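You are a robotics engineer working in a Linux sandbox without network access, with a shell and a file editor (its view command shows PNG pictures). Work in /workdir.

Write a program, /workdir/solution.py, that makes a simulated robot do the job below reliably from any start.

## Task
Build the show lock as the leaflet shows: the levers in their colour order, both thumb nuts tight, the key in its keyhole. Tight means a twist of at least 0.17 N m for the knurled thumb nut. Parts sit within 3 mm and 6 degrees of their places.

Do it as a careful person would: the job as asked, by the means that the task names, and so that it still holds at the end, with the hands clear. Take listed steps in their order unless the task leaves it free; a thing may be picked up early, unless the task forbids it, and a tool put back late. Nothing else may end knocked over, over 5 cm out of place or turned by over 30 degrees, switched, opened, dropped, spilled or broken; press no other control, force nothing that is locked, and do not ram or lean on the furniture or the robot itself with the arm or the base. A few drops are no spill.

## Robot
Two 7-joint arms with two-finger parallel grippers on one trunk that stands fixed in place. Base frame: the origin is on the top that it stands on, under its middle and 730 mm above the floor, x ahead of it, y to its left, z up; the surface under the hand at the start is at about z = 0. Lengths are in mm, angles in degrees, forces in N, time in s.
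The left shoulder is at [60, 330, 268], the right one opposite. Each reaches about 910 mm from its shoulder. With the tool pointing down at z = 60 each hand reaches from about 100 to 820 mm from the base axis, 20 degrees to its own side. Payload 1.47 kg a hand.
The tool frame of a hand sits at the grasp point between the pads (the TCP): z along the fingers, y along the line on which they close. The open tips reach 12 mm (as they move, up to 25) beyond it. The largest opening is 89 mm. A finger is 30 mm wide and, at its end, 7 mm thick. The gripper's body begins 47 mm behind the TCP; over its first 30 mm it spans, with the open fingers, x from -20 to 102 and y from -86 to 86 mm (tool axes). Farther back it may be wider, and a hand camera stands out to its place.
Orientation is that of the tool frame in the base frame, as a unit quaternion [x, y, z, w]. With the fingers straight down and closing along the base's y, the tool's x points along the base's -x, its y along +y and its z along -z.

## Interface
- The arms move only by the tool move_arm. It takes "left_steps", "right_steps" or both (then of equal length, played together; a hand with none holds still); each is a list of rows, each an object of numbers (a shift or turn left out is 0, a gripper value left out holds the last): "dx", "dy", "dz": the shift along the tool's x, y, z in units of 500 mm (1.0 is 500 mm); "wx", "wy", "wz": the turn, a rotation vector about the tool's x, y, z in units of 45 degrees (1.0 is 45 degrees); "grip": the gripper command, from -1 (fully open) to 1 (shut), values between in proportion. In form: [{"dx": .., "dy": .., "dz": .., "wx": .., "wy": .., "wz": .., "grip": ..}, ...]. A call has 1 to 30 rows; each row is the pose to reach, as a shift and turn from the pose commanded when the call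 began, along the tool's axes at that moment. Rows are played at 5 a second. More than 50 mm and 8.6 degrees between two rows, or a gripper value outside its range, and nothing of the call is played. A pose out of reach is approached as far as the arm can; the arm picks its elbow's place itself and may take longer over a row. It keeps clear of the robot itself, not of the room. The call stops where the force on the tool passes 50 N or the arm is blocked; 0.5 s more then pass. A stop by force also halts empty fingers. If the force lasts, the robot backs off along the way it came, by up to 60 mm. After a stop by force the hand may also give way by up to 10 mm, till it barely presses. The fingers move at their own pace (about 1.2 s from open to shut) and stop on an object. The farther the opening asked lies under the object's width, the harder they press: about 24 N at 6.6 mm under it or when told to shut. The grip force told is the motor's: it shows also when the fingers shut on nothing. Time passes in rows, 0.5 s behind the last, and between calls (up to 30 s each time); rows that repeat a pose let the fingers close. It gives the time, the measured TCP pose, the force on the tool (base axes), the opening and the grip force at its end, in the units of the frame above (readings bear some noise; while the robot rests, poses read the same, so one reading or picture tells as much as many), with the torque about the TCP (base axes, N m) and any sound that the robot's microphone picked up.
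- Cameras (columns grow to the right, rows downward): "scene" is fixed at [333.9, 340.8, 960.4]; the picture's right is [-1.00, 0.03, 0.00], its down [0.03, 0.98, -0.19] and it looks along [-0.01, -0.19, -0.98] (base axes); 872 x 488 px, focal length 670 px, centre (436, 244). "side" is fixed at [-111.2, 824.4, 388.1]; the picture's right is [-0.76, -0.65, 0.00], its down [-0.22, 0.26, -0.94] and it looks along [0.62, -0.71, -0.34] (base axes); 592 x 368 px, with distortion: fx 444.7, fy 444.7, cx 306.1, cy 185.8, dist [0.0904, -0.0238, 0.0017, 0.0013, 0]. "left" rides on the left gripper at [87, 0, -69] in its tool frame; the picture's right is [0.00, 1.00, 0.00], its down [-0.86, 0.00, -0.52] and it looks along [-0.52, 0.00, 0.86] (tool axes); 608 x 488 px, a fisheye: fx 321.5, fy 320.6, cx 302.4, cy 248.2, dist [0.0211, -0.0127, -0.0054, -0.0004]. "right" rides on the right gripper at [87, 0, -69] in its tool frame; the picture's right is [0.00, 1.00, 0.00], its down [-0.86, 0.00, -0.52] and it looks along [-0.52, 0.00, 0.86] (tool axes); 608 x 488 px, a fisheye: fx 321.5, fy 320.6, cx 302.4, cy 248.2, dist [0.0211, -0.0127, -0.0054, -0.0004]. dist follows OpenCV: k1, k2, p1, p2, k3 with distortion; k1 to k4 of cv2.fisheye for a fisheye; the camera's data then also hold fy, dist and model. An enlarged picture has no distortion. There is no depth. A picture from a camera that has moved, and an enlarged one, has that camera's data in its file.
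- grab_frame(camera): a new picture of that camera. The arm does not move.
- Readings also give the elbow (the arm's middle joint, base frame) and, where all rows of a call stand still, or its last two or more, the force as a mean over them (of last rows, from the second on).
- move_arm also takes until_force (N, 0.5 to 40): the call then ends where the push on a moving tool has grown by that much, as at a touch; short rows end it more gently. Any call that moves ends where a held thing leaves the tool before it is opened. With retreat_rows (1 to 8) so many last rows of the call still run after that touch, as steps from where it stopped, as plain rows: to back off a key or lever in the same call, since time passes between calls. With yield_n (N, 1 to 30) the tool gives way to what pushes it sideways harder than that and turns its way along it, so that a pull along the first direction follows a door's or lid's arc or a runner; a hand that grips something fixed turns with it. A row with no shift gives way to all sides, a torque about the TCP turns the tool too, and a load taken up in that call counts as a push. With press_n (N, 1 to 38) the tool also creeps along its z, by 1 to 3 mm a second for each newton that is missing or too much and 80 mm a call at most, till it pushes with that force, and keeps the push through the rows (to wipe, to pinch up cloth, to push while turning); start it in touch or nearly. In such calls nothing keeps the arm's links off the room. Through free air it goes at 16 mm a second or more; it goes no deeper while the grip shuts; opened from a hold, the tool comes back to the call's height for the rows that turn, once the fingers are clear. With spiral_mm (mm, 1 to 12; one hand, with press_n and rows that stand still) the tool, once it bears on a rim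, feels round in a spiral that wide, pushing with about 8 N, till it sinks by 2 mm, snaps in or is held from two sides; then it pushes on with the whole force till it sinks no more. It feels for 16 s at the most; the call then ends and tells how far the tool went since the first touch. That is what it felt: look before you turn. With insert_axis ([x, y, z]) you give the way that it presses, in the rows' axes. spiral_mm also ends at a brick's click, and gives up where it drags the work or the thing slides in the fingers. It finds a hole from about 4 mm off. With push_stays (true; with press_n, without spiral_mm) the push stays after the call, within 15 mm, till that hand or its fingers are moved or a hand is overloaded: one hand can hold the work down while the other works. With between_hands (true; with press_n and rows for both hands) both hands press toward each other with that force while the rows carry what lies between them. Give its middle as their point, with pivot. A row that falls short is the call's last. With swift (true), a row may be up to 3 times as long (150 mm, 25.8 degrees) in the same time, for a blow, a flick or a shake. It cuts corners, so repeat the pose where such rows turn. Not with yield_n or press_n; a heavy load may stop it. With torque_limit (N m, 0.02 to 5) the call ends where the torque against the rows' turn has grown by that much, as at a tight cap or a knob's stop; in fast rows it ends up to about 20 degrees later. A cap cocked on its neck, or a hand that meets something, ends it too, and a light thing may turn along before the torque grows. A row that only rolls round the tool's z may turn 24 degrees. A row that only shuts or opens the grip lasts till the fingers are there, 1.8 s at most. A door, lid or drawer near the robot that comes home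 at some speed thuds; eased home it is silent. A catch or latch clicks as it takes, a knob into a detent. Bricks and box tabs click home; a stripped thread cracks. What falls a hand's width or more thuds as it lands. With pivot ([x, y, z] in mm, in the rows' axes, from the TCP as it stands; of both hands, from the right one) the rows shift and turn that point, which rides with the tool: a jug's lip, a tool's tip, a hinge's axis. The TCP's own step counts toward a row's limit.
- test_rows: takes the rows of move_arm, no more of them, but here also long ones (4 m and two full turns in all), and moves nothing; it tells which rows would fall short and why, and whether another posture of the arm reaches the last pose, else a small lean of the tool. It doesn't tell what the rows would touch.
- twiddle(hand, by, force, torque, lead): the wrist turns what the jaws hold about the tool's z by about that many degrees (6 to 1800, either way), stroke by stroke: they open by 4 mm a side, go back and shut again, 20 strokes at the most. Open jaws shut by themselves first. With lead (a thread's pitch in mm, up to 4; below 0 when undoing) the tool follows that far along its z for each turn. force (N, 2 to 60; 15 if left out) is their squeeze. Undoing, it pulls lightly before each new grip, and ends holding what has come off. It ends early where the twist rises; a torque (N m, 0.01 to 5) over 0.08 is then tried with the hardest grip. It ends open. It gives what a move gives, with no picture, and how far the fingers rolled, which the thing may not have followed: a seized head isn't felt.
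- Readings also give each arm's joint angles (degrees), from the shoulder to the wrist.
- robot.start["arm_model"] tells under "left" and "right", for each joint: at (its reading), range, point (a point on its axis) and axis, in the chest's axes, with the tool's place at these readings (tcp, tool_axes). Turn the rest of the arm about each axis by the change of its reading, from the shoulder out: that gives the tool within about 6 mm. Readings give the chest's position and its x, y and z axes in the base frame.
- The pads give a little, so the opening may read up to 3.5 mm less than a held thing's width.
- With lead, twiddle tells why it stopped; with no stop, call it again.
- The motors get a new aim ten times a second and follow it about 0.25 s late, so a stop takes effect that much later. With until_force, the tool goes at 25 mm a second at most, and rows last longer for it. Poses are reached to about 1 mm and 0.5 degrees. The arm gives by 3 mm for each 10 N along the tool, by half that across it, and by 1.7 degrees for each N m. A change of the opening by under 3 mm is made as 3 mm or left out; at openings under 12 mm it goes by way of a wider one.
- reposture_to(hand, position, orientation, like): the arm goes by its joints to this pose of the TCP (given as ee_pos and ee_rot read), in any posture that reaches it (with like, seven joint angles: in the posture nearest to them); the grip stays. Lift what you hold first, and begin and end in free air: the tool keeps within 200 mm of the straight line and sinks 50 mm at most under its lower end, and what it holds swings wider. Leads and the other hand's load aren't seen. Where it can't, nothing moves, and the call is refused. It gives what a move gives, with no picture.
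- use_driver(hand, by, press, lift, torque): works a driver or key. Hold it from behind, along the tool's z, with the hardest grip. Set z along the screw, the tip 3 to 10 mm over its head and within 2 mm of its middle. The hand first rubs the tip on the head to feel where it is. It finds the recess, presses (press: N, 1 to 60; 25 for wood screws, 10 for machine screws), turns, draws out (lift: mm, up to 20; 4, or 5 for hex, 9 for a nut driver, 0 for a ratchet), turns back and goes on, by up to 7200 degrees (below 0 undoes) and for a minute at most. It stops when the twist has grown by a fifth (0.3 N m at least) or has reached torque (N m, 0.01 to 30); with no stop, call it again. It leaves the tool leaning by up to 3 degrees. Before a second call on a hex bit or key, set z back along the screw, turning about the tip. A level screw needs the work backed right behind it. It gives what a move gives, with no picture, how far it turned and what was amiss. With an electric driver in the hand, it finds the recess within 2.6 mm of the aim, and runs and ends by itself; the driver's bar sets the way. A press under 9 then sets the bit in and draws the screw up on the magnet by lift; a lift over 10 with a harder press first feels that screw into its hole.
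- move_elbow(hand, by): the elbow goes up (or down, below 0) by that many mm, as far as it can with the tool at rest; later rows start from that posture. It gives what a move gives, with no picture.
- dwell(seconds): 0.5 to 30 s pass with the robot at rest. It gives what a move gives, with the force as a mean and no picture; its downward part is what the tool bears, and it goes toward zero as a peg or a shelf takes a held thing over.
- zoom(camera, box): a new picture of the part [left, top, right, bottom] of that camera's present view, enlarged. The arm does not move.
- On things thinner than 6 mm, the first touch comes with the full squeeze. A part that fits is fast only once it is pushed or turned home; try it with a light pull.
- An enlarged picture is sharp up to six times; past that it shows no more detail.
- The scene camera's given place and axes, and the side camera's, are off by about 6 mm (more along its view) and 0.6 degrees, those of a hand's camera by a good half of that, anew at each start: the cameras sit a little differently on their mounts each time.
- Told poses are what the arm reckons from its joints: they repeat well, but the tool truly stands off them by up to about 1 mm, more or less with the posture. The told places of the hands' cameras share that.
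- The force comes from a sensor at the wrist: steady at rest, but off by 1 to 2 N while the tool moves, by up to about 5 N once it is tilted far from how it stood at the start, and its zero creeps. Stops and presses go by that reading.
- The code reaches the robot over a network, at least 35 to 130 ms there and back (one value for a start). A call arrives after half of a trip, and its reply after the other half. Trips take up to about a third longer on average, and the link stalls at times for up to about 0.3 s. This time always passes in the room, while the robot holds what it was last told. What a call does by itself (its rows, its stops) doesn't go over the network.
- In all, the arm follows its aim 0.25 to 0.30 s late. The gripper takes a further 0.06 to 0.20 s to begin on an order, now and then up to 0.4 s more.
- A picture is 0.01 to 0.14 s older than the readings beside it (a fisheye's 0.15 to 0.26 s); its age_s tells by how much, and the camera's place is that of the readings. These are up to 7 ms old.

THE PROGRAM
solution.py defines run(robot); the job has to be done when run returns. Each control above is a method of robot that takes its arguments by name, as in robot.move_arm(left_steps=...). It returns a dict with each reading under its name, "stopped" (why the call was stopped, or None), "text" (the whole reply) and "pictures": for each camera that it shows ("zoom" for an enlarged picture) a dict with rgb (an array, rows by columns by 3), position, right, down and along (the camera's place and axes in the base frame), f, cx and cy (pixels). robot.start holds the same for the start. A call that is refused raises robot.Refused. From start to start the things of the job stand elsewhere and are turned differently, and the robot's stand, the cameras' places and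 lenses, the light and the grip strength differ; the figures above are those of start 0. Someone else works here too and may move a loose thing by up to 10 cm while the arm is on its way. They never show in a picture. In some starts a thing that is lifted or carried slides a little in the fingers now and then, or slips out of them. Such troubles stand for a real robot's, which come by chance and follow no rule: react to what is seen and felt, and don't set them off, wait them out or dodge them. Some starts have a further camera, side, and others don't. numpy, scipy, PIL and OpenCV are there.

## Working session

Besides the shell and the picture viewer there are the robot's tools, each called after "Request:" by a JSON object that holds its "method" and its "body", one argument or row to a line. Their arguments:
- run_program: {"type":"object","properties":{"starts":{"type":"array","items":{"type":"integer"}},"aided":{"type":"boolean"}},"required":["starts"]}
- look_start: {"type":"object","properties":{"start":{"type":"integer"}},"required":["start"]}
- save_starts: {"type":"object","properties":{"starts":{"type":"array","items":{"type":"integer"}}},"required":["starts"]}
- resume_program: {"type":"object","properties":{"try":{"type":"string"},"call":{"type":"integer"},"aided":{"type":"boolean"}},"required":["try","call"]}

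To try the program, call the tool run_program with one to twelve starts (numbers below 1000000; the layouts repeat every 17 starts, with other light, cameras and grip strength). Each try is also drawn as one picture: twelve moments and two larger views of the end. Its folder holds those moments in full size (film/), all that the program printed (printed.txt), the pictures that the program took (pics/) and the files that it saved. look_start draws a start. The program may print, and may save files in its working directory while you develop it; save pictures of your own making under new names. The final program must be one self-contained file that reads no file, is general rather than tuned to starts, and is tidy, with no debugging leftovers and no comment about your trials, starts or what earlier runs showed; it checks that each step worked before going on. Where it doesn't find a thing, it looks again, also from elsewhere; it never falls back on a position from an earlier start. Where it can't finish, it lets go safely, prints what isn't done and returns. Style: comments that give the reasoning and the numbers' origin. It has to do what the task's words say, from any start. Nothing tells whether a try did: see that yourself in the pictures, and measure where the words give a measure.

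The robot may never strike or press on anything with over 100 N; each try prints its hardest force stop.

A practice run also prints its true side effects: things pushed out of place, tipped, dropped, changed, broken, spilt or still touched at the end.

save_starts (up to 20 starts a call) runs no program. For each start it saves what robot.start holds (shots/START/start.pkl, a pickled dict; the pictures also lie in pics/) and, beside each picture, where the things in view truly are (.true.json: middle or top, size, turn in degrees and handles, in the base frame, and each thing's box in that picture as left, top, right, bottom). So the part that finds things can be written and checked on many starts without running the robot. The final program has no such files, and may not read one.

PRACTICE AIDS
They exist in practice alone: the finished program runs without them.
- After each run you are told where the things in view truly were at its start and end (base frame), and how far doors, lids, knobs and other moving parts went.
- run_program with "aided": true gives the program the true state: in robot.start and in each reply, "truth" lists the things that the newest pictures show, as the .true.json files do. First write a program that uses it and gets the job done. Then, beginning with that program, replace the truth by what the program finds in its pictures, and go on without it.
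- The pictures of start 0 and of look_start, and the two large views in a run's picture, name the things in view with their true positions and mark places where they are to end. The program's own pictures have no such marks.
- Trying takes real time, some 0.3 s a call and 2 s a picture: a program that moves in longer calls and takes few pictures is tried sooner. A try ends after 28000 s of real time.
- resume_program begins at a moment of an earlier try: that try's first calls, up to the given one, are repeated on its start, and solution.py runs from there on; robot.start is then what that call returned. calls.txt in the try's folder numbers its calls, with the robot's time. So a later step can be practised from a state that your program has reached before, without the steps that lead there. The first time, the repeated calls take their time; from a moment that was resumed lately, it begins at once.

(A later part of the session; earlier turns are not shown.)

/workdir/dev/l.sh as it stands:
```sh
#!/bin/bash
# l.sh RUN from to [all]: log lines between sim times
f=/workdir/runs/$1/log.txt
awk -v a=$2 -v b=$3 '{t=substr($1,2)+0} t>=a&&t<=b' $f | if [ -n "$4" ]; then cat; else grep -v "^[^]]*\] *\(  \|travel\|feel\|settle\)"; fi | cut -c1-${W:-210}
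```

Request:
{"method": "run_program", "body": {
  "starts": [124,125,126,127,128,129,130,131,132,133,134,137],
  "aided": true
}}

```text
start 124: the program ran to its end; ended at 1306 s after 665 calls; force stops 0; side effects: none; picture: runs/029_start124/film.png
truly, at the start (base frame, mm): show lock case middle [314.0, 161.0, 31.0], turned -90.0 degrees; lock bolt middle [293.0, 308.0, 10.0], turned 10.0 degrees; red lock lever middle [478.0, 265.0, 20.0], turned 0.0 degrees; blue lock lever middle [478.0, 161.0, 20.0], turned 0.0 degrees; gold lock lever middle [478.0, 57.0, 20.0], turned 0.0 degrees; green lock lever middle [478.0, 213.0, 20.0], turned 0.0 degrees; purple lock lever middle [478.0, 109.0, 20.0], turned 0.0 degrees; pivot collar middle [188.0, 67.0, 21.0], turned -127.0 degrees; latch bar middle [205.0, 372.0, 10.0], turned 165.0 degrees; handle follower middle [193.0, -45.0, 16.0], turned 33.0 degrees; keyway sleeve middle [408.0, 59.0, 12.0], turned -165.0 degrees; clear lock cover middle [473.0, -46.0, 12.0], turned -102.0 degrees; show lock key middle [363.0, 421.0, 45.0], turned -114.0 degrees; knurled thumb nut middle [506.0, 363.0, 7.0], turned 64.0 degrees; knurled thumb nut middle [191.0, 275.0, 7.0], turned -107.0 degrees; key block middle [361.0, 422.0, 15.0], turned -114.0 degrees
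truly, at the end (base frame, mm): show lock case middle [314.0, 161.0, 31.0], turned -90.0 degrees; lock bolt middle [315.0, 140.0, 33.0], turned -90.0 degrees; red lock lever middle [316.0, 162.0, 28.0], turned -90.0 degrees; blue lock lever middle [316.0, 163.0, 30.0], turned -88.0 degrees; gold lock lever middle [316.0, 163.0, 34.0], turned -90.0 degrees; green lock lever middle [316.0, 163.0, 37.0], turned -89.0 degrees; purple lock lever middle [316.0, 163.0, 40.0], turned -89.0 degrees; pivot collar middle [316.0, 183.0, 44.0], turned -100.0 degrees; latch bar middle [347.0, 137.0, 33.0], turned -90.0 degrees; handle follower middle [340.0, 206.0, 39.0], turned 90.0 degrees; keyway sleeve middle [287.0, 159.0, 35.0], turned -90.0 degrees; clear lock cover middle [313.0, 160.0, 59.0], turned -90.0 degrees; show lock key middle [286.0, 158.0, 62.0], turned -90.0 degrees; knurled thumb nut middle [282.0, 211.0, 58.0], turned -23.0 degrees; knurled thumb nut middle [333.0, 111.0, 58.0], turned -114.0 degrees; uncut steel key middle [474.0, -492.0, 19.0], turned -90.0 degrees
[237s c136] Another attempt is needed: the fingers do not hold the latch bar as they should.
[1292s c660] The lock is built.
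[1306s c665] real 2955 s, cpu 104

start 125: the program ran to its end; ended at 1325 s after 682 calls; force stops 0; side effects: none; picture: runs/029_start125/film.png
truly, at the start (base frame, mm): show lock case middle [318.0, 158.0, 31.0], turned -93.0 degrees; lock bolt middle [172.0, 254.0, 10.0], turned 13.0 degrees; red lock lever middle [478.0, 265.0, 20.0], turned 0.0 degrees; blue lock lever middle [478.0, 161.0, 20.0], turned 0.0 degrees; gold lock lever middle [478.0, 57.0, 20.0], turned 0.0 degrees; green lock lever middle [478.0, 213.0, 20.0], turned 0.0 degrees; purple lock lever middle [478.0, 109.0, 20.0], turned 0.0 degrees; pivot collar middle [173.0, 117.0, 21.0], turned -117.0 degrees; latch bar middle [199.0, 317.0, 10.0], turned -12.0 degrees; handle follower middle [135.0, 64.0, 16.0], turned 31.0 degrees; keyway sleeve middle [243.0, 35.0, 12.0], turned -38.0 degrees; clear lock cover middle [426.0, -65.0, 25.0], turned -168.0 degrees; show lock key middle [472.0, 392.0, 45.0], turned -86.0 degrees; knurled thumb nut middle [352.0, 340.0, 7.0], turned -103.0 degrees; knurled thumb nut middle [413.0, 359.0, 7.0], turned -90.0 degrees; key block middle [470.0, 392.0, 15.0], turned -86.0 degrees
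truly, at the end (base frame, mm): show lock case middle [318.0, 158.0, 31.0], turned -93.0 degrees; lock bolt middle [319.0, 137.0, 33.0], turned -93.0 degrees; red lock lever middle [320.0, 159.0, 28.0], turned -93.0 degrees; blue lock lever middle [320.0, 159.0, 31.0], turned -93.0 degrees; gold lock lever middle [320.0, 159.0, 34.0], turned -93.0 degrees; green lock lever middle [320.0, 159.0, 37.0], turned -93.0 degrees; purple lock lever middle [320.0, 159.0, 40.0], turned -93.0 degrees; pivot collar middle [321.0, 180.0, 44.0], turned -95.0 degrees; latch bar middle [350.0, 131.0, 33.0], turned -94.0 degrees; handle follower middle [346.0, 201.0, 39.0], turned 86.0 degrees; keyway sleeve middle [291.0, 157.0, 35.0], turned -93.0 degrees; clear lock cover middle [318.0, 157.0, 59.0], turned -93.0 degrees; show lock key middle [290.0, 157.0, 62.0], turned -93.0 degrees; knurled thumb nut middle [334.0, 107.0, 58.0], turned -147.0 degrees; knurled thumb nut middle [289.0, 210.0, 58.0], turned -131.0 degrees; uncut steel key middle [474.0, -492.0, 19.0], turned -90.0 degrees
[207s c129] Another attempt is needed: the fingers do not hold the latch bar as they should.
[1312s c677] The lock is built.
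[1325s c682] real 2987 s, cpu 80

start 126: the program ran to its end; ended at 1504 s after 757 calls; force stops 0; side effects: none; picture: runs/029_start126/film.png
truly, at the start (base frame, mm): show lock case middle [173.0, 157.0, 31.0], turned 99.0 degrees; lock bolt middle [209.0, 308.0, 10.0], turned 8.0 degrees; red lock lever middle [490.0, 260.0, 20.0], turned -1.0 degrees; blue lock lever middle [488.0, 156.0, 20.0], turned -1.0 degrees; gold lock lever middle [486.0, 52.0, 20.0], turned -1.0 degrees; green lock lever middle [489.0, 208.0, 20.0], turned -1.0 degrees; purple lock lever middle [487.0, 104.0, 20.0], turned -1.0 degrees; pivot collar middle [263.0, -3.0, 21.0], turned -101.0 degrees; latch bar middle [203.0, 416.0, 10.0], turned -53.0 degrees; handle follower middle [403.0, 297.0, 16.0], turned 124.0 degrees; keyway sleeve middle [206.0, -72.0, 12.0], turned 57.0 degrees; clear lock cover middle [379.0, 37.0, 27.0], turned 94.0 degrees; show lock key middle [437.0, 387.0, 45.0], turned -115.0 degrees; knurled thumb nut middle [411.0, 148.0, 7.0], turned 134.0 degrees; knurled thumb nut middle [369.0, 390.0, 7.0], turned -81.0 degrees; key block middle [434.0, 389.0, 15.0], turned -115.0 degrees
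truly, at the end (base frame, mm): show lock case middle [192.0, 126.0, 31.0], turned 100.0 degrees; lock bolt middle [187.0, 148.0, 33.0], turned 100.0 degrees; red lock lever middle [190.0, 125.0, 28.0], turned 101.0 degrees; blue lock lever middle [191.0, 125.0, 30.0], turned 101.0 degrees; gold lock lever middle [191.0, 125.0, 34.0], turned 101.0 degrees; green lock lever middle [191.0, 124.0, 37.0], turned 100.0 degrees; purple lock lever middle [191.0, 125.0, 40.0], turned 100.0 degrees; pivot collar middle [195.0, 104.0, 44.0], turned -99.0 degrees; latch bar middle [155.0, 145.0, 33.0], turned 99.0 degrees; handle follower middle [174.0, 78.0, 39.0], turned 101.0 degrees; keyway sleeve middle [218.0, 133.0, 35.0], turned 100.0 degrees; clear lock cover middle [192.0, 126.0, 59.0], turned 100.0 degrees; show lock key middle [219.0, 134.0, 62.0], turned 99.0 degrees; knurled thumb nut middle [164.0, 172.0, 58.0], turned -159.0 degrees; knurled thumb nut middle [233.0, 83.0, 58.0], turned -148.0 degrees; uncut steel key middle [474.0, -492.0, 19.0], turned -90.0 degrees
[930s c600] Another attempt is needed: the fingers do not hold the nut as they should.
[1490s c752] The lock is built.
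[1504s c757] real 3194 s, cpu 72

start 127: the program ran to its end; ended at 1387 s after 671 calls; force stops 0; side effects: none; picture: runs/029_start127/film.png
truly, at the start (base frame, mm): show lock case middle [276.0, 131.0, 31.0], turned -90.0 degrees; lock bolt middle [233.0, 252.0, 10.0], turned -1.0 degrees; red lock lever middle [428.0, 215.0, 20.0], turned 0.0 degrees; blue lock lever middle [428.0, 111.0, 20.0], turned 0.0 degrees; gold lock lever middle [428.0, 7.0, 20.0], turned 0.0 degrees; green lock lever middle [428.0, 163.0, 20.0], turned 0.0 degrees; purple lock lever middle [428.0, 59.0, 20.0], turned 0.0 degrees; pivot collar middle [265.0, 2.0, 21.0], turned -93.0 degrees; latch bar middle [276.0, 338.0, 10.0], turned -53.0 degrees; handle follower middle [143.0, 2.0, 16.0], turned -38.0 degrees; keyway sleeve middle [128.0, 118.0, 12.0], turned 14.0 degrees; clear lock cover middle [197.0, -130.0, 21.0], turned 3.0 degrees; show lock key middle [378.0, 307.0, 45.0], turned -71.0 degrees; knurled thumb nut middle [533.0, 332.0, 7.0], turned 58.0 degrees; knurled thumb nut middle [125.0, 261.0, 7.0], turned 74.0 degrees; show lock leaflet middle [596.0, 72.0, 133.0], turned -88.0 degrees
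truly, at the end (base frame, mm): show lock case middle [276.0, 131.0, 31.0], turned -90.0 degrees; lock bolt middle [278.0, 109.0, 33.0], turned -90.0 degrees; red lock lever middle [278.0, 132.0, 28.0], turned -90.0 degrees; blue lock lever middle [278.0, 132.0, 31.0], turned -90.0 degrees; gold lock lever middle [278.0, 132.0, 34.0], turned -90.0 degrees; green lock lever middle [278.0, 132.0, 37.0], turned -90.0 degrees; purple lock lever middle [278.0, 132.0, 40.0], turned -90.0 degrees; pivot collar middle [278.0, 153.0, 44.0], turned -82.0 degrees; latch bar middle [309.0, 105.0, 33.0], turned -91.0 degrees; handle follower middle [302.0, 176.0, 39.0], turned -90.0 degrees; keyway sleeve middle [249.0, 129.0, 35.0], turned -92.0 degrees; clear lock cover middle [276.0, 131.0, 59.0], turned -90.0 degrees; show lock key middle [248.0, 130.0, 62.0], turned -90.0 degrees; knurled thumb nut middle [295.0, 81.0, 58.0], turned -83.0 degrees; knurled thumb nut middle [244.0, 181.0, 58.0], turned -81.0 degrees; carriage leaflet middle [593.0, -439.0, 133.0], turned -90.0 degrees
[419s c247] Another attempt is needed: the right arm has fallen short of its goal.
[1373s c666] The lock is built.
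[1387s c671] real 3241 s, cpu 91

start 128: the program ran to its end; ended at 1334 s after 682 calls; force stops 0; side effects: none; picture: runs/029_start128/film.png
truly, at the start (base frame, mm): show lock case middle [285.0, 137.0, 31.0], turned -90.0 degrees; lock bolt middle [91.0, 189.0, 10.0], turned 39.0 degrees; red lock lever middle [431.0, 173.0, 20.0], turned 1.0 degrees; blue lock lever middle [433.0, 69.0, 20.0], turned 1.0 degrees; gold lock lever middle [434.0, -35.0, 20.0], turned 1.0 degrees; green lock lever middle [432.0, 121.0, 20.0], turned 1.0 degrees; purple lock lever middle [433.0, 17.0, 20.0], turned 1.0 degrees; pivot collar middle [110.0, 47.0, 21.0], turned -122.0 degrees; latch bar middle [160.0, 300.0, 10.0], turned -115.0 degrees; handle follower middle [162.0, 96.0, 16.0], turned 61.0 degrees; keyway sleeve middle [419.0, -185.0, 12.0], turned -173.0 degrees; clear lock cover middle [284.0, -97.0, 27.0], turned -80.0 degrees; show lock key middle [307.0, 340.0, 45.0], turned -52.0 degrees; knurled thumb nut middle [423.0, 272.0, 7.0], turned 28.0 degrees; knurled thumb nut middle [223.0, 262.0, 7.0], turned -143.0 degrees; show lock leaflet middle [601.0, 124.0, 133.0], turned -91.0 degrees
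truly, at the end (base frame, mm): show lock case middle [285.0, 138.0, 31.0], turned -90.0 degrees; lock bolt middle [286.0, 117.0, 33.0], turned -90.0 degrees; red lock lever middle [287.0, 139.0, 28.0], turned -90.0 degrees; blue lock lever middle [287.0, 139.0, 30.0], turned -90.0 degrees; gold lock lever middle [287.0, 139.0, 34.0], turned -90.0 degrees; green lock lever middle [287.0, 139.0, 37.0], turned -90.0 degrees; purple lock lever middle [287.0, 139.0, 40.0], turned -90.0 degrees; pivot collar middle [287.0, 159.0, 44.0], turned -103.0 degrees; latch bar middle [318.0, 113.0, 33.0], turned -90.0 degrees; handle follower middle [310.0, 183.0, 39.0], turned 90.0 degrees; keyway sleeve middle [258.0, 135.0, 35.0], turned -89.0 degrees; clear lock cover middle [285.0, 138.0, 59.0], turned -90.0 degrees; show lock key middle [256.0, 135.0, 62.0], turned -90.0 degrees; knurled thumb nut middle [305.0, 88.0, 58.0], turned -24.0 degrees; knurled thumb nut middle [252.0, 187.0, 58.0], turned -167.0 degrees; carriage leaflet middle [593.0, -439.0, 133.0], turned -90.0 degrees
[1321s c677] The lock is built.
[1334s c682] real 3139 s, cpu 74

start 129: the program ran to its end; ended at 1453 s after 720 calls; force stops 0; side effects: none; picture: runs/029_start129/film.png
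truly, at the start (base frame, mm): show lock case middle [216.0, 118.0, 31.0], turned 93.0 degrees; lock bolt middle [339.0, 202.0, 10.0], turned -102.0 degrees; red lock lever middle [428.0, 215.0, 20.0], turned 0.0 degrees; blue lock lever middle [428.0, 111.0, 20.0], turned 0.0 degrees; gold lock lever middle [428.0, 7.0, 20.0], turned 0.0 degrees; green lock lever middle [428.0, 163.0, 20.0], turned 0.0 degrees; purple lock lever middle [428.0, 59.0, 20.0], turned 0.0 degrees; pivot collar middle [223.0, -57.0, 21.0], turned -70.0 degrees; latch bar middle [418.0, 379.0, 10.0], turned 137.0 degrees; handle follower middle [390.0, -171.0, 16.0], turned 139.0 degrees; keyway sleeve middle [186.0, -132.0, 12.0], turned 76.0 degrees; clear lock cover middle [344.0, -57.0, 30.0], turned -28.0 degrees; show lock key middle [427.0, 285.0, 45.0], turned -89.0 degrees; knurled thumb nut middle [283.0, 323.0, 7.0], turned 35.0 degrees; knurled thumb nut middle [203.0, 289.0, 7.0], turned -109.0 degrees; key block middle [424.0, 285.0, 15.0], turned -89.0 degrees
truly, at the end (base frame, mm): show lock case middle [216.0, 118.0, 31.0], turned 93.0 degrees; lock bolt middle [213.0, 140.0, 33.0], turned 92.0 degrees; red lock lever middle [214.0, 117.0, 28.0], turned 92.0 degrees; blue lock lever middle [214.0, 116.0, 30.0], turned 92.0 degrees; gold lock lever middle [214.0, 116.0, 34.0], turned 92.0 degrees; green lock lever middle [214.0, 116.0, 37.0], turned 92.0 degrees; purple lock lever middle [214.0, 117.0, 40.0], turned 92.0 degrees; pivot collar middle [215.0, 96.0, 44.0], turned -56.0 degrees; latch bar middle [182.0, 140.0, 33.0], turned 92.0 degrees; handle follower middle [192.0, 72.0, 39.0], turned -87.0 degrees; keyway sleeve middle [243.0, 121.0, 35.0],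 turned 93.0 degrees; clear lock cover middle [216.0, 118.0, 59.0], turned 92.0 degrees; show lock key middle [244.0, 122.0, 62.0], turned 93.0 degrees; knurled thumb nut middle [250.0, 69.0, 58.0], turned 19.0 degrees; knurled thumb nut middle [194.0, 167.0, 58.0], turned -156.0 degrees; carriage leaflet middle [593.0, -439.0, 133.0], turned -90.0 degrees
[352s c215] Another attempt is needed: the fingers met something above the bolt.
[428s c255] Another attempt is needed: the right arm has fallen short of its goal.
[1438s c715] The lock is built.
[1453s c720] real 3341 s, cpu 70

start 130: the program ran to its end; ended at 1258 s after 642 calls; force stops 0; side effects: none; picture: runs/029_start130/film.png
truly, at the start (base frame, mm): show lock case middle [355.0, 130.0, 31.0], turned 90.0 degrees; lock bolt middle [203.0, -6.0, 10.0], turned 99.0 degrees; red lock lever middle [478.0, 215.0, 20.0], turned 0.0 degrees; blue lock lever middle [478.0, 111.0, 20.0], turned 0.0 degrees; gold lock lever middle [478.0, 7.0, 20.0], turned 0.0 degrees; green lock lever middle [478.0, 163.0, 20.0], turned 0.0 degrees; purple lock lever middle [478.0, 59.0, 20.0], turned 0.0 degrees; pivot collar middle [139.0, 90.0, 21.0], turned -122.0 degrees; latch bar middle [293.0, 307.0, 10.0], turned 69.0 degrees; handle follower middle [265.0, -165.0, 16.0], turned 115.0 degrees; keyway sleeve middle [274.0, -42.0, 12.0], turned -8.0 degrees; clear lock cover middle [413.0, -75.0, 30.0], turned 50.0 degrees; show lock key middle [437.0, 320.0, 45.0], turned -119.0 degrees; knurled thumb nut middle [194.0, 110.0, 7.0], turned -60.0 degrees; knurled thumb nut middle [362.0, 257.0, 7.0], turned -20.0 degrees; cover rest middle [399.0, -101.0, 9.0], turned -80.0 degrees
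truly, at the end (base frame, mm): show lock case middle [355.0, 130.0, 31.0], turned 90.0 degrees; lock bolt middle [353.0, 151.0, 33.0], turned 89.0 degrees; red lock lever middle [353.0, 129.0, 28.0], turned 90.0 degrees; blue lock lever middle [353.0, 129.0, 31.0], turned 90.0 degrees; gold lock lever middle [353.0, 129.0, 34.0], turned 89.0 degrees; green lock lever middle [353.0, 129.0, 37.0], turned 89.0 degrees; purple lock lever middle [353.0, 129.0, 40.0], turned 89.0 degrees; pivot collar middle [353.0, 108.0, 44.0], turned -68.0 degrees; latch bar middle [322.0, 154.0, 33.0], turned 89.0 degrees; handle follower middle [329.0, 85.0, 39.0], turned 90.0 degrees; keyway sleeve middle [382.0, 132.0, 35.0], turned 90.0 degrees; clear lock cover middle [355.0, 130.0, 59.0], turned 89.0 degrees; show lock key middle [383.0, 131.0, 62.0], turned 90.0 degrees; knurled thumb nut middle [336.0, 180.0, 58.0], turned -83.0 degrees; knurled thumb nut middle [387.0, 80.0, 58.0], turned -30.0 degrees; brass pattern key middle [474.0, -478.0, 19.0], turned -90.0 degrees
[941s c542] Another attempt is needed: the part has slipped out of the fingers.
[1245s c637] The lock is built.
[1258s c642] real 3192 s, cpu 78

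start 131: the program ran to its end; ended at 2410 s after 1096 calls; force stops 0; side effects: none; picture: runs/029_start131/film.png
truly, at the start (base frame, mm): show lock case middle [277.0, 167.0, 31.0], turned 175.0 degrees; lock bolt middle [192.0, 314.0, 10.0], turned 3.0 degrees; red lock lever middle [478.0, 265.0, 20.0], turned 0.0 degrees; blue lock lever middle [478.0, 161.0, 20.0], turned 0.0 degrees; gold lock lever middle [478.0, 57.0, 20.0], turned 0.0 degrees; green lock lever middle [478.0, 213.0, 20.0], turned 0.0 degrees; purple lock lever middle [478.0, 109.0, 20.0], turned 0.0 degrees; pivot collar middle [286.0, 28.0, 21.0], turned -96.0 degrees; latch bar middle [185.0, 376.0, 10.0], turned -2.0 degrees; handle follower middle [71.0, 127.0, 16.0], turned 96.0 degrees; keyway sleeve middle [249.0, -22.0, 12.0], turned 60.0 degrees; clear lock cover middle [348.0, -73.0, 30.0], turned -177.0 degrees; show lock key middle [343.0, 334.0, 45.0], turned -76.0 degrees; knurled thumb nut middle [333.0, 274.0, 7.0], turned 15.0 degrees; knurled thumb nut middle [338.0, 426.0, 7.0], turned 176.0 degrees; show lock leaflet middle [638.0, 107.0, 133.0], turned -90.0 degrees
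truly, at the end (base frame, mm): show lock case middle [277.0, 167.0, 31.0], turned 175.0 degrees; lock bolt middle [255.0, 167.0, 33.0], turned 175.0 degrees; red lock lever middle [278.0, 165.0, 28.0], turned 175.0 degrees; blue lock lever middle [278.0, 165.0, 30.0], turned 175.0 degrees; gold lock lever middle [278.0, 166.0, 34.0], turned 175.0 degrees; green lock lever middle [278.0, 166.0, 37.0], turned 175.0 degrees; purple lock lever middle [278.0, 165.0, 40.0], turned 175.0 degrees; pivot collar middle [299.0, 163.0, 44.0], turned -82.0 degrees; latch bar middle [249.0, 136.0, 33.0], turned 174.0 degrees; handle follower middle [320.0, 138.0, 39.0], turned -4.0 degrees; keyway sleeve middle [277.0, 194.0, 35.0], turned 176.0 degrees; clear lock cover middle [277.0, 167.0, 59.0], turned 175.0 degrees; show lock key middle [277.0, 195.0, 62.0], turned 175.0 degrees; knurled thumb nut middle [226.0, 152.0, 58.0], turned 31.0 degrees; knurled thumb nut middle [330.0, 195.0, 58.0], turned 105.0 degrees; uncut steel key middle [474.0, -492.0, 19.0], turned -90.0 degrees
[454s c262] Another attempt is needed: the part has slipped out of the fingers.
[1335s c592] Another attempt is needed: the part has slipped out of the fingers.
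[2398s c1092] The lock is built.
[2410s c1096] real 4714 s, cpu 794

start 132: the program ran to its end; ended at 1481 s after 724 calls; force stops 0; side effects: none; picture: runs/029_start132/film.png
truly, at the start (base frame, mm): show lock case middle [242.0, 117.0, 31.0], turned -179.0 degrees; lock bolt middle [296.0, 230.0, 10.0], turned -171.0 degrees; red lock lever middle [487.0, 219.0, 20.0], turned 0.0 degrees; blue lock lever middle [487.0, 115.0, 20.0], turned 0.0 degrees; gold lock lever middle [487.0, 11.0, 20.0], turned 0.0 degrees; green lock lever middle [487.0, 167.0, 20.0], turned 0.0 degrees; purple lock lever middle [487.0, 63.0, 20.0], turned 0.0 degrees; pivot collar middle [235.0, -60.0, 21.0], turned -120.0 degrees; latch bar middle [327.0, 316.0, 10.0], turned 164.0 degrees; handle follower middle [118.0, 70.0, 16.0], turned 101.0 degrees; keyway sleeve middle [172.0, -55.0, 12.0], turned -73.0 degrees; clear lock cover middle [376.0, -79.0, 30.0], turned 87.0 degrees; show lock key middle [488.0, 298.0, 45.0], turned -113.0 degrees; knurled thumb nut middle [416.0, 364.0, 7.0], turned 52.0 degrees; knurled thumb nut middle [412.0, 163.0, 7.0], turned 20.0 degrees; key block middle [485.0, 299.0, 15.0], turned -113.0 degrees
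truly, at the end (base frame, mm): show lock case middle [242.0, 118.0, 31.0], turned -179.0 degrees; lock bolt middle [220.0, 115.0, 33.0], turned -179.0 degrees; red lock lever middle [243.0, 116.0, 28.0], turned -179.0 degrees; blue lock lever middle [242.0, 116.0, 30.0], turned -179.0 degrees; gold lock lever middle [242.0, 116.0, 34.0], turned -179.0 degrees; green lock lever middle [243.0, 116.0, 37.0], turned -179.0 degrees; purple lock lever middle [243.0, 115.0, 40.0], turned -178.0 degrees; pivot collar middle [264.0, 116.0, 44.0], turned -101.0 degrees; latch bar middle [217.0, 84.0, 33.0], turned -180.0 degrees; handle follower middle [288.0, 92.0, 39.0], turned -178.0 degrees; keyway sleeve middle [240.0, 144.0, 35.0], turned -179.0 degrees; clear lock cover middle [242.0, 118.0, 59.0], turned -179.0 degrees; show lock key middle [240.0, 146.0, 62.0], turned -179.0 degrees; knurled thumb nut middle [291.0, 150.0, 58.0], turned 0.0 degrees; knurled thumb nut middle [192.0, 97.0, 58.0], turned -45.0 degrees; brass pattern key middle [474.0, -478.0, 19.0], turned -90.0 degrees
[1466s c719] The lock is built.
[1480s c724] real 3234 s, cpu 99

start 133: the program ran to its end; ended at 2025 s after 853 calls; force stops 1, the hardest at 50 N; side effects: none; picture: runs/029_start133/film.png
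truly, at the start (base frame, mm): show lock case middle [349.0, 191.0, 31.0], turned -91.0 degrees; lock bolt middle [175.0, 236.0, 10.0], turned -14.0 degrees; red lock lever middle [474.0, 277.0, 20.0], turned 0.0 degrees; blue lock lever middle [473.0, 173.0, 20.0], turned 0.0 degrees; gold lock lever middle [472.0, 69.0, 20.0], turned 0.0 degrees; green lock lever middle [473.0, 225.0, 20.0], turned 0.0 degrees; purple lock lever middle [473.0, 121.0, 20.0], turned 0.0 degrees; pivot collar middle [309.0, 66.0, 21.0], turned -89.0 degrees; latch bar middle [226.0, 334.0, 10.0], turned -34.0 degrees; handle follower middle [161.0, 129.0, 16.0], turned -175.0 degrees; keyway sleeve middle [482.0, -10.0, 12.0], turned -59.0 degrees; clear lock cover middle [337.0, -79.0, 26.0], turned 176.0 degrees; show lock key middle [367.0, 378.0, 45.0], turned -77.0 degrees; knurled thumb nut middle [137.0, 380.0, 7.0], turned -56.0 degrees; knurled thumb nut middle [526.0, 349.0, 7.0], turned 168.0 degrees; key block middle [364.0, 378.0, 15.0], turned -77.0 degrees
truly, at the end (base frame, mm): show lock case middle [349.0, 191.0, 31.0], turned -91.0 degrees; lock bolt middle [351.0, 170.0, 33.0], turned -91.0 degrees; red lock lever middle [351.0, 192.0, 28.0], turned -90.0 degrees; blue lock lever middle [351.0, 192.0, 30.0], turned -90.0 degrees; gold lock lever middle [352.0, 193.0, 34.0], turned -90.0 degrees; green lock lever middle [351.0, 192.0, 37.0], turned -90.0 degrees; purple lock lever middle [351.0, 192.0, 40.0], turned -90.0 degrees; pivot collar middle [352.0, 213.0, 44.0], turned -59.0 degrees; latch bar middle [382.0, 166.0, 33.0], turned -91.0 degrees; handle follower middle [375.0, 235.0, 39.0], turned 91.0 degrees; keyway sleeve middle [322.0, 189.0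, 35.0], turned -89.0 degrees; clear lock cover middle [349.0, 191.0, 59.0], turned -91.0 degrees; show lock key middle [322.0, 188.0, 62.0], turned -91.0 degrees; knurled thumb nut middle [317.0, 242.0, 58.0], turned 151.0 degrees; knurled thumb nut middle [368.0, 141.0, 58.0], turned -118.0 degrees; uncut steel key middle [474.0, -492.0, 19.0], turned -90.0 degrees
[307s c188] Another attempt is needed: the fingers do not hold the sleeve as they should.
[1119s c616] Another attempt is needed: the nut did not get tight (the force on the tool passed its limit at 50 N (the readings are from after the stop); the commanded pose is now the measured one).
[1239s c628] Another attempt is needed: the nut did not get tight (the grip shut on nothing).
[1587s c674] Another attempt is needed: the nut is not to be seen in its place.
[1659s c714] Another attempt is needed: the part has slipped out of the fingers.
[1965s c814] Another attempt is needed: the key is not to be seen in its place.
[2011s c848] The lock is built.
[2025s c853] real 5673 s, cpu 82

start 134: the program ran to its end; ended at 1259 s after 638 calls; force stops 0; side effects: none; picture: runs/029_start134/film.png
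truly, at the start (base frame, mm): show lock case middle [264.0, 111.0, 31.0], turned -90.0 degrees; lock bolt middle [355.0, 50.0, 10.0], turned 88.0 degrees; red lock lever middle [428.0, 215.0, 20.0], turned 0.0 degrees; blue lock lever middle [428.0, 111.0, 20.0], turned 0.0 degrees; gold lock lever middle [428.0, 7.0, 20.0], turned 0.0 degrees; green lock lever middle [428.0, 163.0, 20.0], turned 0.0 degrees; purple lock lever middle [428.0, 59.0, 20.0], turned 0.0 degrees; pivot collar middle [90.0, 72.0, 21.0], turned -96.0 degrees; latch bar middle [355.0, 318.0, 10.0], turned -112.0 degrees; handle follower middle [401.0, -110.0, 16.0], turned -88.0 degrees; keyway sleeve middle [433.0, -50.0, 12.0], turned -67.0 degrees; clear lock cover middle [302.0, -116.0, 28.0], turned -83.0 degrees; show lock key middle [427.0, 302.0, 45.0], turned -90.0 degrees; knurled thumb nut middle [238.0, 389.0, 7.0], turned 91.0 degrees; knurled thumb nut middle [155.0, 156.0, 7.0], turned 87.0 degrees; key block middle [424.0, 302.0, 15.0], turned -90.0 degrees
truly, at the end (base frame, mm): show lock case middle [264.0, 111.0, 31.0], turned -90.0 degrees; lock bolt middle [265.0, 91.0, 33.0], turned -90.0 degrees; red lock lever middle [266.0, 112.0, 28.0], turned -90.0 degrees; blue lock lever middle [266.0, 113.0, 30.0], turned -90.0 degrees; gold lock lever middle [265.0, 113.0, 34.0], turned -90.0 degrees; green lock lever middle [266.0, 112.0, 37.0], turned -90.0 degrees; purple lock lever middle [266.0, 113.0, 40.0], turned -90.0 degrees; pivot collar middle [266.0, 134.0, 44.0], turned -111.0 degrees; latch bar middle [297.0, 87.0, 33.0], turned -91.0 degrees; handle follower middle [290.0, 156.0, 39.0], turned -89.0 degrees; keyway sleeve middle [237.0, 109.0, 35.0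], turned -88.0 degrees; clear lock cover middle [264.0, 112.0, 59.0], turned -90.0 degrees; show lock key middle [237.0, 109.0, 62.0], turned -90.0 degrees; knurled thumb nut middle [232.0, 161.0, 58.0], turned 0.0 degrees; knurled thumb nut middle [283.0, 61.0, 58.0], turned 50.0 degrees; carriage leaflet middle [593.0, -439.0, 133.0], turned -90.0 degrees
[334s c219] Another attempt is needed: the part has slipped out of the fingers.
[1246s c633] The lock is built.
[1259s c638] real 3010 s, cpu 70

start 137: the program ran to its end; ended at 1615 s after 803 calls; force stops 0; side effects: none; picture: runs/029_start137/film.png
truly, at the start (base frame, mm): show lock case middle [277.0, 306.0, 31.0], turned 165.0 degrees; lock bolt middle [345.0, 472.0, 10.0], turned 1.0 degrees; red lock lever middle [473.0, 362.0, 20.0], turned -7.0 degrees; blue lock lever middle [461.0, 259.0, 20.0], turned -7.0 degrees; gold lock lever middle [449.0, 156.0, 20.0], turned -7.0 degrees; green lock lever middle [467.0, 311.0, 20.0], turned -7.0 degrees; purple lock lever middle [455.0, 207.0, 20.0], turned -7.0 degrees; pivot collar middle [175.0, 169.0, 21.0], turned -76.0 degrees; latch bar middle [233.0, 413.0, 10.0], turned 0.0 degrees; handle follower middle [109.0, 139.0, 16.0], turned -165.0 degrees; keyway sleeve middle [245.0, -12.0, 12.0], turned 129.0 degrees; clear lock cover middle [402.0, 64.0, 22.0], turned 84.0 degrees; show lock key middle [455.0, 454.0, 45.0], turned -82.0 degrees; knurled thumb nut middle [109.0, 411.0, 7.0], turned 8.0 degrees; knurled thumb nut middle [410.0, 528.0, 7.0], turned -134.0 degrees; black ball knob middle [369.0, -61.0, 22.0], turned 90.0 degrees
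truly, at the end (base frame, mm): show lock case middle [311.0, 304.0, 31.0], turned 166.0 degrees; lock bolt middle [290.0, 307.0, 33.0], turned 166.0 degrees; red lock lever middle [311.0, 302.0, 28.0], turned 166.0 degrees; blue lock lever middle [311.0, 301.0, 31.0], turned 166.0 degrees; gold lock lever middle [311.0, 302.0, 34.0], turned 165.0 degrees; green lock lever middle [311.0, 302.0, 37.0], turned 165.0 degrees; purple lock lever middle [311.0, 302.0, 40.0], turned 166.0 degrees; pivot collar middle [332.0, 297.0, 44.0], turned -27.0 degrees; latch bar middle [279.0, 278.0, 33.0], turned 165.0 degrees; handle follower middle [348.0, 268.0, 39.0], turned -13.0 degrees; keyway sleeve middle [316.0, 330.0, 35.0], turned 166.0 degrees; clear lock cover middle [311.0, 304.0, 59.0], turned 166.0 degrees; show lock key middle [316.0, 331.0, 62.0], turned 165.0 degrees; knurled thumb nut middle [367.0, 323.0, 58.0], turned 25.0 degrees; knurled thumb nut middle [258.0, 297.0, 58.0], turned 179.0 degrees; swarf pan middle [369.0, -517.0, 9.0], turned -90.0 degrees
[334s c194] Another attempt is needed: the fingers do not hold the latch bar as they should.
[505s c297] Another attempt is needed: the left arm has fallen short of its goal.
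[1604s c799] The lock is built.
[1615s c803] real 3541 s, cpu 84
```

```bash
cd /workdir; W=420 dev/l.sh 029_start133 840 1600 all | grep -v "fit CASE\|test:" | sed 's/TOUCH line, as far along as the tool got//' | cut -c1-400 | head -70
```

```text
[843s c550] travel left [-49. 249. 138. -64.] J [ 34. -27.  31. 156.  -8.  64. -48.] elbow [-32. 358. 550.]
[849s c552]    move_arm {'until_force': 4.0} | stopped in row 12 (left hand):  [236.6, 170.7, 29.9] F [0.0, 0.4, -0.7] M [-0.01, -0.04, -0.02] gap 24.1
[849s c552] feel left 1.34 off [ 0.72 -0.1   1.14  0.06 -0.12 -0.06] F [0.0, 0.4, -0.7]
[853s c556] plan === nut (240.0,180.0,0.0 y-150.0 l0.0) left cost 1.6 gap 33.0 pick [-40. 234.  30.  10.  -0.   0.   0.] place [-19. 272.  81.   8.]
[863s c558] travel left [-40. 234. 145.  10.] J [ 19. -48.  22. 167.  19.  60.  -5.] elbow [-122.  371.  500.]
[864s c560]   fit NUT 0.94 (241.3,179.9,-0.0 y-151.6 l0.0)
[869s c563] feel left 0.28 off [-0.43 -0.21  0.28 -0.06 -0.18  0.25] F [0.6, 0.5, 0.2]
[872s c565] settle [ 0.02 -0.25  0.28 -0.06 -0.18  0.14]
[873s c567]   fit NUT 0.96 (241.0,179.8,0.0 y-151.3 l0.1)
[873s c567] look_at_held nut change [-0.04  0.2  -0.05 -0.05 -0.17 -0.23] gap 22.9
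[880s c569] travel left [-19. 273. 145.   8.] J [  3. -36.  17. 162.  12.  53.  -2.] elbow [-71. 321. 535.]
[881s c571]   fit NUT 0.99 (318.2,241.5,114.8 y-130.7 l0.1)
[881s c571] look_at_held nut change [-0.05  0.61 -0.08 -0.    0.11 -0.21] gap 22.9
[885s c574] feel left -0.28 off [ 0.36 -0.27 -0.28  0.01 -0.16  0.06] F [0.7, 0.1, -0.2]
[886s c576]   fit NUT 0.99 (318.4,241.4,64.9 y-130.4 l0.2)
[886s c576] look_at_held nut change [-0.05 -0.21  0.12 -0.06  0.13 -0.29] gap 22.9
[886s c577] settle [-0.18 -0.21  0.02 -0.05 -0.07 -0.01]
[888s c578]    move_arm {'until_force': 4} | stopped in row 6 (left hand):  [318.4, 241.6, 87.2] F [0.9, -0.1, -0.1] M [0.03, 0.08, -0.01] gap 22.9
[888s c578] feel left 3.22 off [ 0.06 -0.11  3.22  0.   -0.    0.  ] F [0.9, -0.1, -0.1]
[890s c579]    move_arm {'until_force': 10} | stopped in row 3 (left hand):  [318.4, 241.6, 87.2] F [0.6, 0.1, 0.2] M [0.01, 0.08, -0.01] gap 22.9
[890s c579] feel left 3.22 off [-0.02  0.01  3.22  0.   -0.    0.  ] F [0.6, 0.1, 0.2]
[953s c580]    twiddle {'hand': 'left', 'by': 1800, 'torque': 0.2, 'lead': 1.0} | fingers rolled: 1110.0 strokes: 7 [317.4, 240.9, 83.7] F [0.8, 0.0, -0.2] M [0.02, 0.09, 0.01] gap 35.1
[1014s c581]    twiddle {'hand': 'left', 'by': 1800, 'torque': 0.2, 'lead': 1.0} | fingers rolled: 900.0 strokes: 6 [317.4, 241.0, 81.5] F [0.3, 0.4, 0.0] M [-0.04, 0.03, 0.02] gap 35.1
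[1040s c582]    twiddle {'hand': 'left', 'by': 1800, 'torque': 0.2, 'lead': 1.0} | fingers rolled: 152.0 strokes: 3 stopped: the twist at the wrist rose to the torque asked for [317.5, 241.5, 81.3] F [0.6, 0.0, -0.2] M [0.01, 0.07, 0.02] gap 35.1
[1057s c583]    twiddle {'hand': 'left', 'by': 150, 'torque': 0.4, 'lead': 1.0} | fingers rolled: 150.0 strokes: 2 [317.0, 241.5, 79.9] F [0.7, -0.2, -0.1] M [0.05, 0.09, 0.01] gap 35.1
[1061s c587]   fit NUT 0.94 (317.3,241.0,51.0 y-130.5 l0.2)
[1061s c587] inspect >>> nut [0.4 0.2] [ -0.1   0.2   0.3  -0.2  -0.  -40. ]
[1061s c589] plan === nut (526.7,349.3,0.0 y-1.2 l0.1) left cost 1.0 gap 33.0 pick [  2. 467.  30.  -4.   0.   0.  -0.] place [-32. 361.  81.   1.]
[1074s c592] travel left [  2. 467. 144.  -4.] J [ 22.   6. -24. 125.   4.  49.  -6.] elbow [140. 322. 555.]
[1076s c594]   fit NUT 0.85 (527.2,348.8,0.1 y-7.6 l0.1)
[1081s c597] feel left -0.32 off [-0.38  0.12 -0.32 -0.1   0.21 -0.09] F [1.1, 0.0, -0.6]
[1084s c599] settle [-0.29  0.01  0.27 -0.11  0.09 -0.09]
[1085s c601]   fit NUT 0.97 (526.2,348.6,0.1 y-7.2 l0.2)
[1085s c601] look_at_held nut change [-0.93  0.27 -0.05 -0.17 -0.03 -0.41] gap 22.9
[1093s c603] travel left [-32. 364. 145.   1.] J [ 40. -14.  -8. 146.  -3.  48.   3.] elbow [ 51. 347. 565.]
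[1094s c605]   fit NUT 0.99 (368.5,139.9,114.5 y-30.1 l0.2)
[1094s c605] look_at_held nut change [ 0.04 -0.06  0.39 -0.05 -0.06  0.09] gap 22.9
[1098s c608] feel left 0.01 off [-0.02  0.22 -0.    0.02 -0.22  0.09] F [0.5, 0.1, -0.3]
[1099s c610]   fit NUT 0.99 (368.5,140.0,65.4 y-31.9 l0.1)
[1099s c610] look_at_held nut change [ 0.03 -0.21 -0.32  0.01 -0.05  1.32] gap 22.9
[1100s c612] settle [-0.26 -0.24  0.07  0.08 -0.15 -0.03]
[1102s c613]    move_arm {'until_force': 4} | stopped in row 4 (left hand):  [369.6, 138.2, 91.9] F [0.5, 0.5, 0.2] M [-0.06, 0.05, 0.01] gap 22.9
[1102s c613] feel left 7.47 off [-0.38  0.02  7.47  0.   -0.   -0.  ] F [0.5, 0.5, 0.2]
[1103s c614]    move_arm {'until_force': 10} | stopped in row 5 (left hand):  [370.1, 137.5, 91.0] F [0.2, 0.4, -0.6] M [-0.04, 0.0, 0.01] gap 22.9
[1103s c614] feel left 6.57 off [-0.81 -0.31  6.57  0.   -0.   -0.  ] F [0.2, 0.4, -0.6]
[1105s c615]    move_arm {'until_force': 10} | stopped in row 5 (left hand):  [370.9, 137.4, 90.1] F [0.3, 0.2, -0.2] M [0.04, 0.03, 0.01] gap 22.9
[1105s c615] feel left 5.67 off [-0.75  0.35  5.67  0.   -0.   -0.  ] F [0.3, 0.2, -0.2]
[1119s c616]    twiddle {'hand': 'left', 'by': 1800, 'torque': 0.2, 'lead': 1.0} | stops so far: 1, the hardest at 50 N stopped: the force on the tool passed its limit at 50 N (the readings are from after the stop); the commanded pose is now the measured one fingers rolled: 160.0 strokes: 2 [368.6, 137.6, 95.2] F [0.2, -0.2, 0.2] M [0.04, 0.01, 0.01] gap 0.0
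[1119s c616] install TROUBLE the nut did not get tight (the force on the tool passed its limit at 50 N (the readings are from after the stop); the commanded pose is now the measured one)
[1119s c616] PRINT Another attempt is needed: the nut did not get tight (the force on the tool passed its limit at 50 N (the readings are from after the stop); the commanded pose is now the measured one).
[1125s c619] recover done
[1128s c621] travel left [-32. 362. 195.   1.] J [ 35. -19.  -3. 141.  -1.  57.   2.] elbow [ 25. 357. 562.]
[1134s c625] feel left -0.30 off [ 0.19 -0.09 -0.3   0.13 -0.13 -0.1 ] F [0.6, 0.0, -0.1]
[1136s c626] settle [-0.12 -0.03  0.3  -0.11  0.29  0.01]
[1199s c627]    twiddle {'hand': 'left', 'by': 1800, 'torque': 0.2, 'lead': 1.0} | stops so far: 1, the hardest at 50 N fingers rolled: 1060.0 strokes: 7 [367.6, 140.8, 81.0] F [0.2, 0.0, 0.0] M [0.02, 0.0, 0.01] gap 34.8
[1239s c628]    twiddle {'hand': 'left', 'by': 1800, 'torque': 0.2, 'lead': 1.0} | stops so far: 1, the hardest at 50 N fingers rolled: 350.0 strokes: 3 stopped: the grip shut on nothing [366.9, 141.0, 77.7] F [0.1, -0.4, 0.0] M [0.08, -0.01, 0.02] gap 5.5
[1239s c628] install TROUBLE the nut did not get tight (the grip shut on nothing)
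[1239s c628] PRINT Another attempt is needed: the nut did not get tight (the grip shut on nothing).
[1245s c631] recover done
[1249s c633] travel left [-32. 362. 195.   1.] J [ 21. -19.  10. 142.   4.  57.  -2.] elbow [ 13. 338. 562.]
[1255s c637] feel left 0.31 off [ 0.17  0.2   0.3  -0.44  0.12 -0.2 ] F [1.2, 0.0, 0.2]
[1257s c638] settle [-0.23  0.31 -0.09  0.32  0.27 -0.09]
[1329s c639]    twiddle {'hand': 'left', 'by': 1800, 'torque': 0.2, 'lead': 1.0} | stops so far: 1, the hardest at 50 N fingers rolled: 1014.0 strokes: 8 [367.4, 140.7, 80.2] F [0.8, 0.0, -0.1] M [0.03, 0.08, 0.01] gap 12.8
[1389s c640]    twiddle {'hand': 'left', 'by': 1800, 'torque': 0.2, 'lead': 1.0} | stops so far: 1, the hardest at 50 N fingers rolled: 940.0 strokes: 6 [367.6, 141.1, 78.5] F [0.8, -0.1, 0.3] M [0.04, 0.08, 0.03] gap 12.8
[1450s c641]    twiddle {'hand': 'left', 'by': 1800, 'torque': 0.2, 'lead': 1.0} | stops so far: 1, the hardest at 50 N fingers rolled: 900.0 strokes: 6 [367.4, 139.9, 77.1] F [0.2, -0.1, 0.4] M [0.03, -0.01, 0.03] gap 12.8
[1527s c642]    twiddle {'hand': 'left', 'by': 1800, 'torque': 0.2, 'lead': 1.0} | stops so far: 1, the hardest at 50 N fingers rolled: 731.0 strokes: 9 stopped: it turns too hard, or the strokes slip, at about 0.10 N m [367.3, 141.1, 76.0] F [0.7, 0.1, 0.5] M [0.02, 0.05, 0.03] gap 12.8
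[1543s c643]    twiddle {'hand': 'left', 'by': 150, 'torque': 0.4, 'lead': 1.0} | stops so far: 1, the hardest at 50 N fingers rolled: 150.0 strokes: 3 [367.4, 140.6, 76.0] F [0.5, -0.2, 0.4] M [0.05, 0.04, 0.03] gap 12.8
[1547s c647]   fit NUT 0.14 (368.1,141.2,51.6 y-30.8 l0.0)
[1547s c647]   fit NUT 0.25 (366.8,133.2,50.9 y-33.7 l0.1)
[1551s c649] travel left [-29. 355. 159. -67.] J [ 25. -20.  -5. 152.  25.  46. -93.] elbow [ 15. 356. 561.]
```

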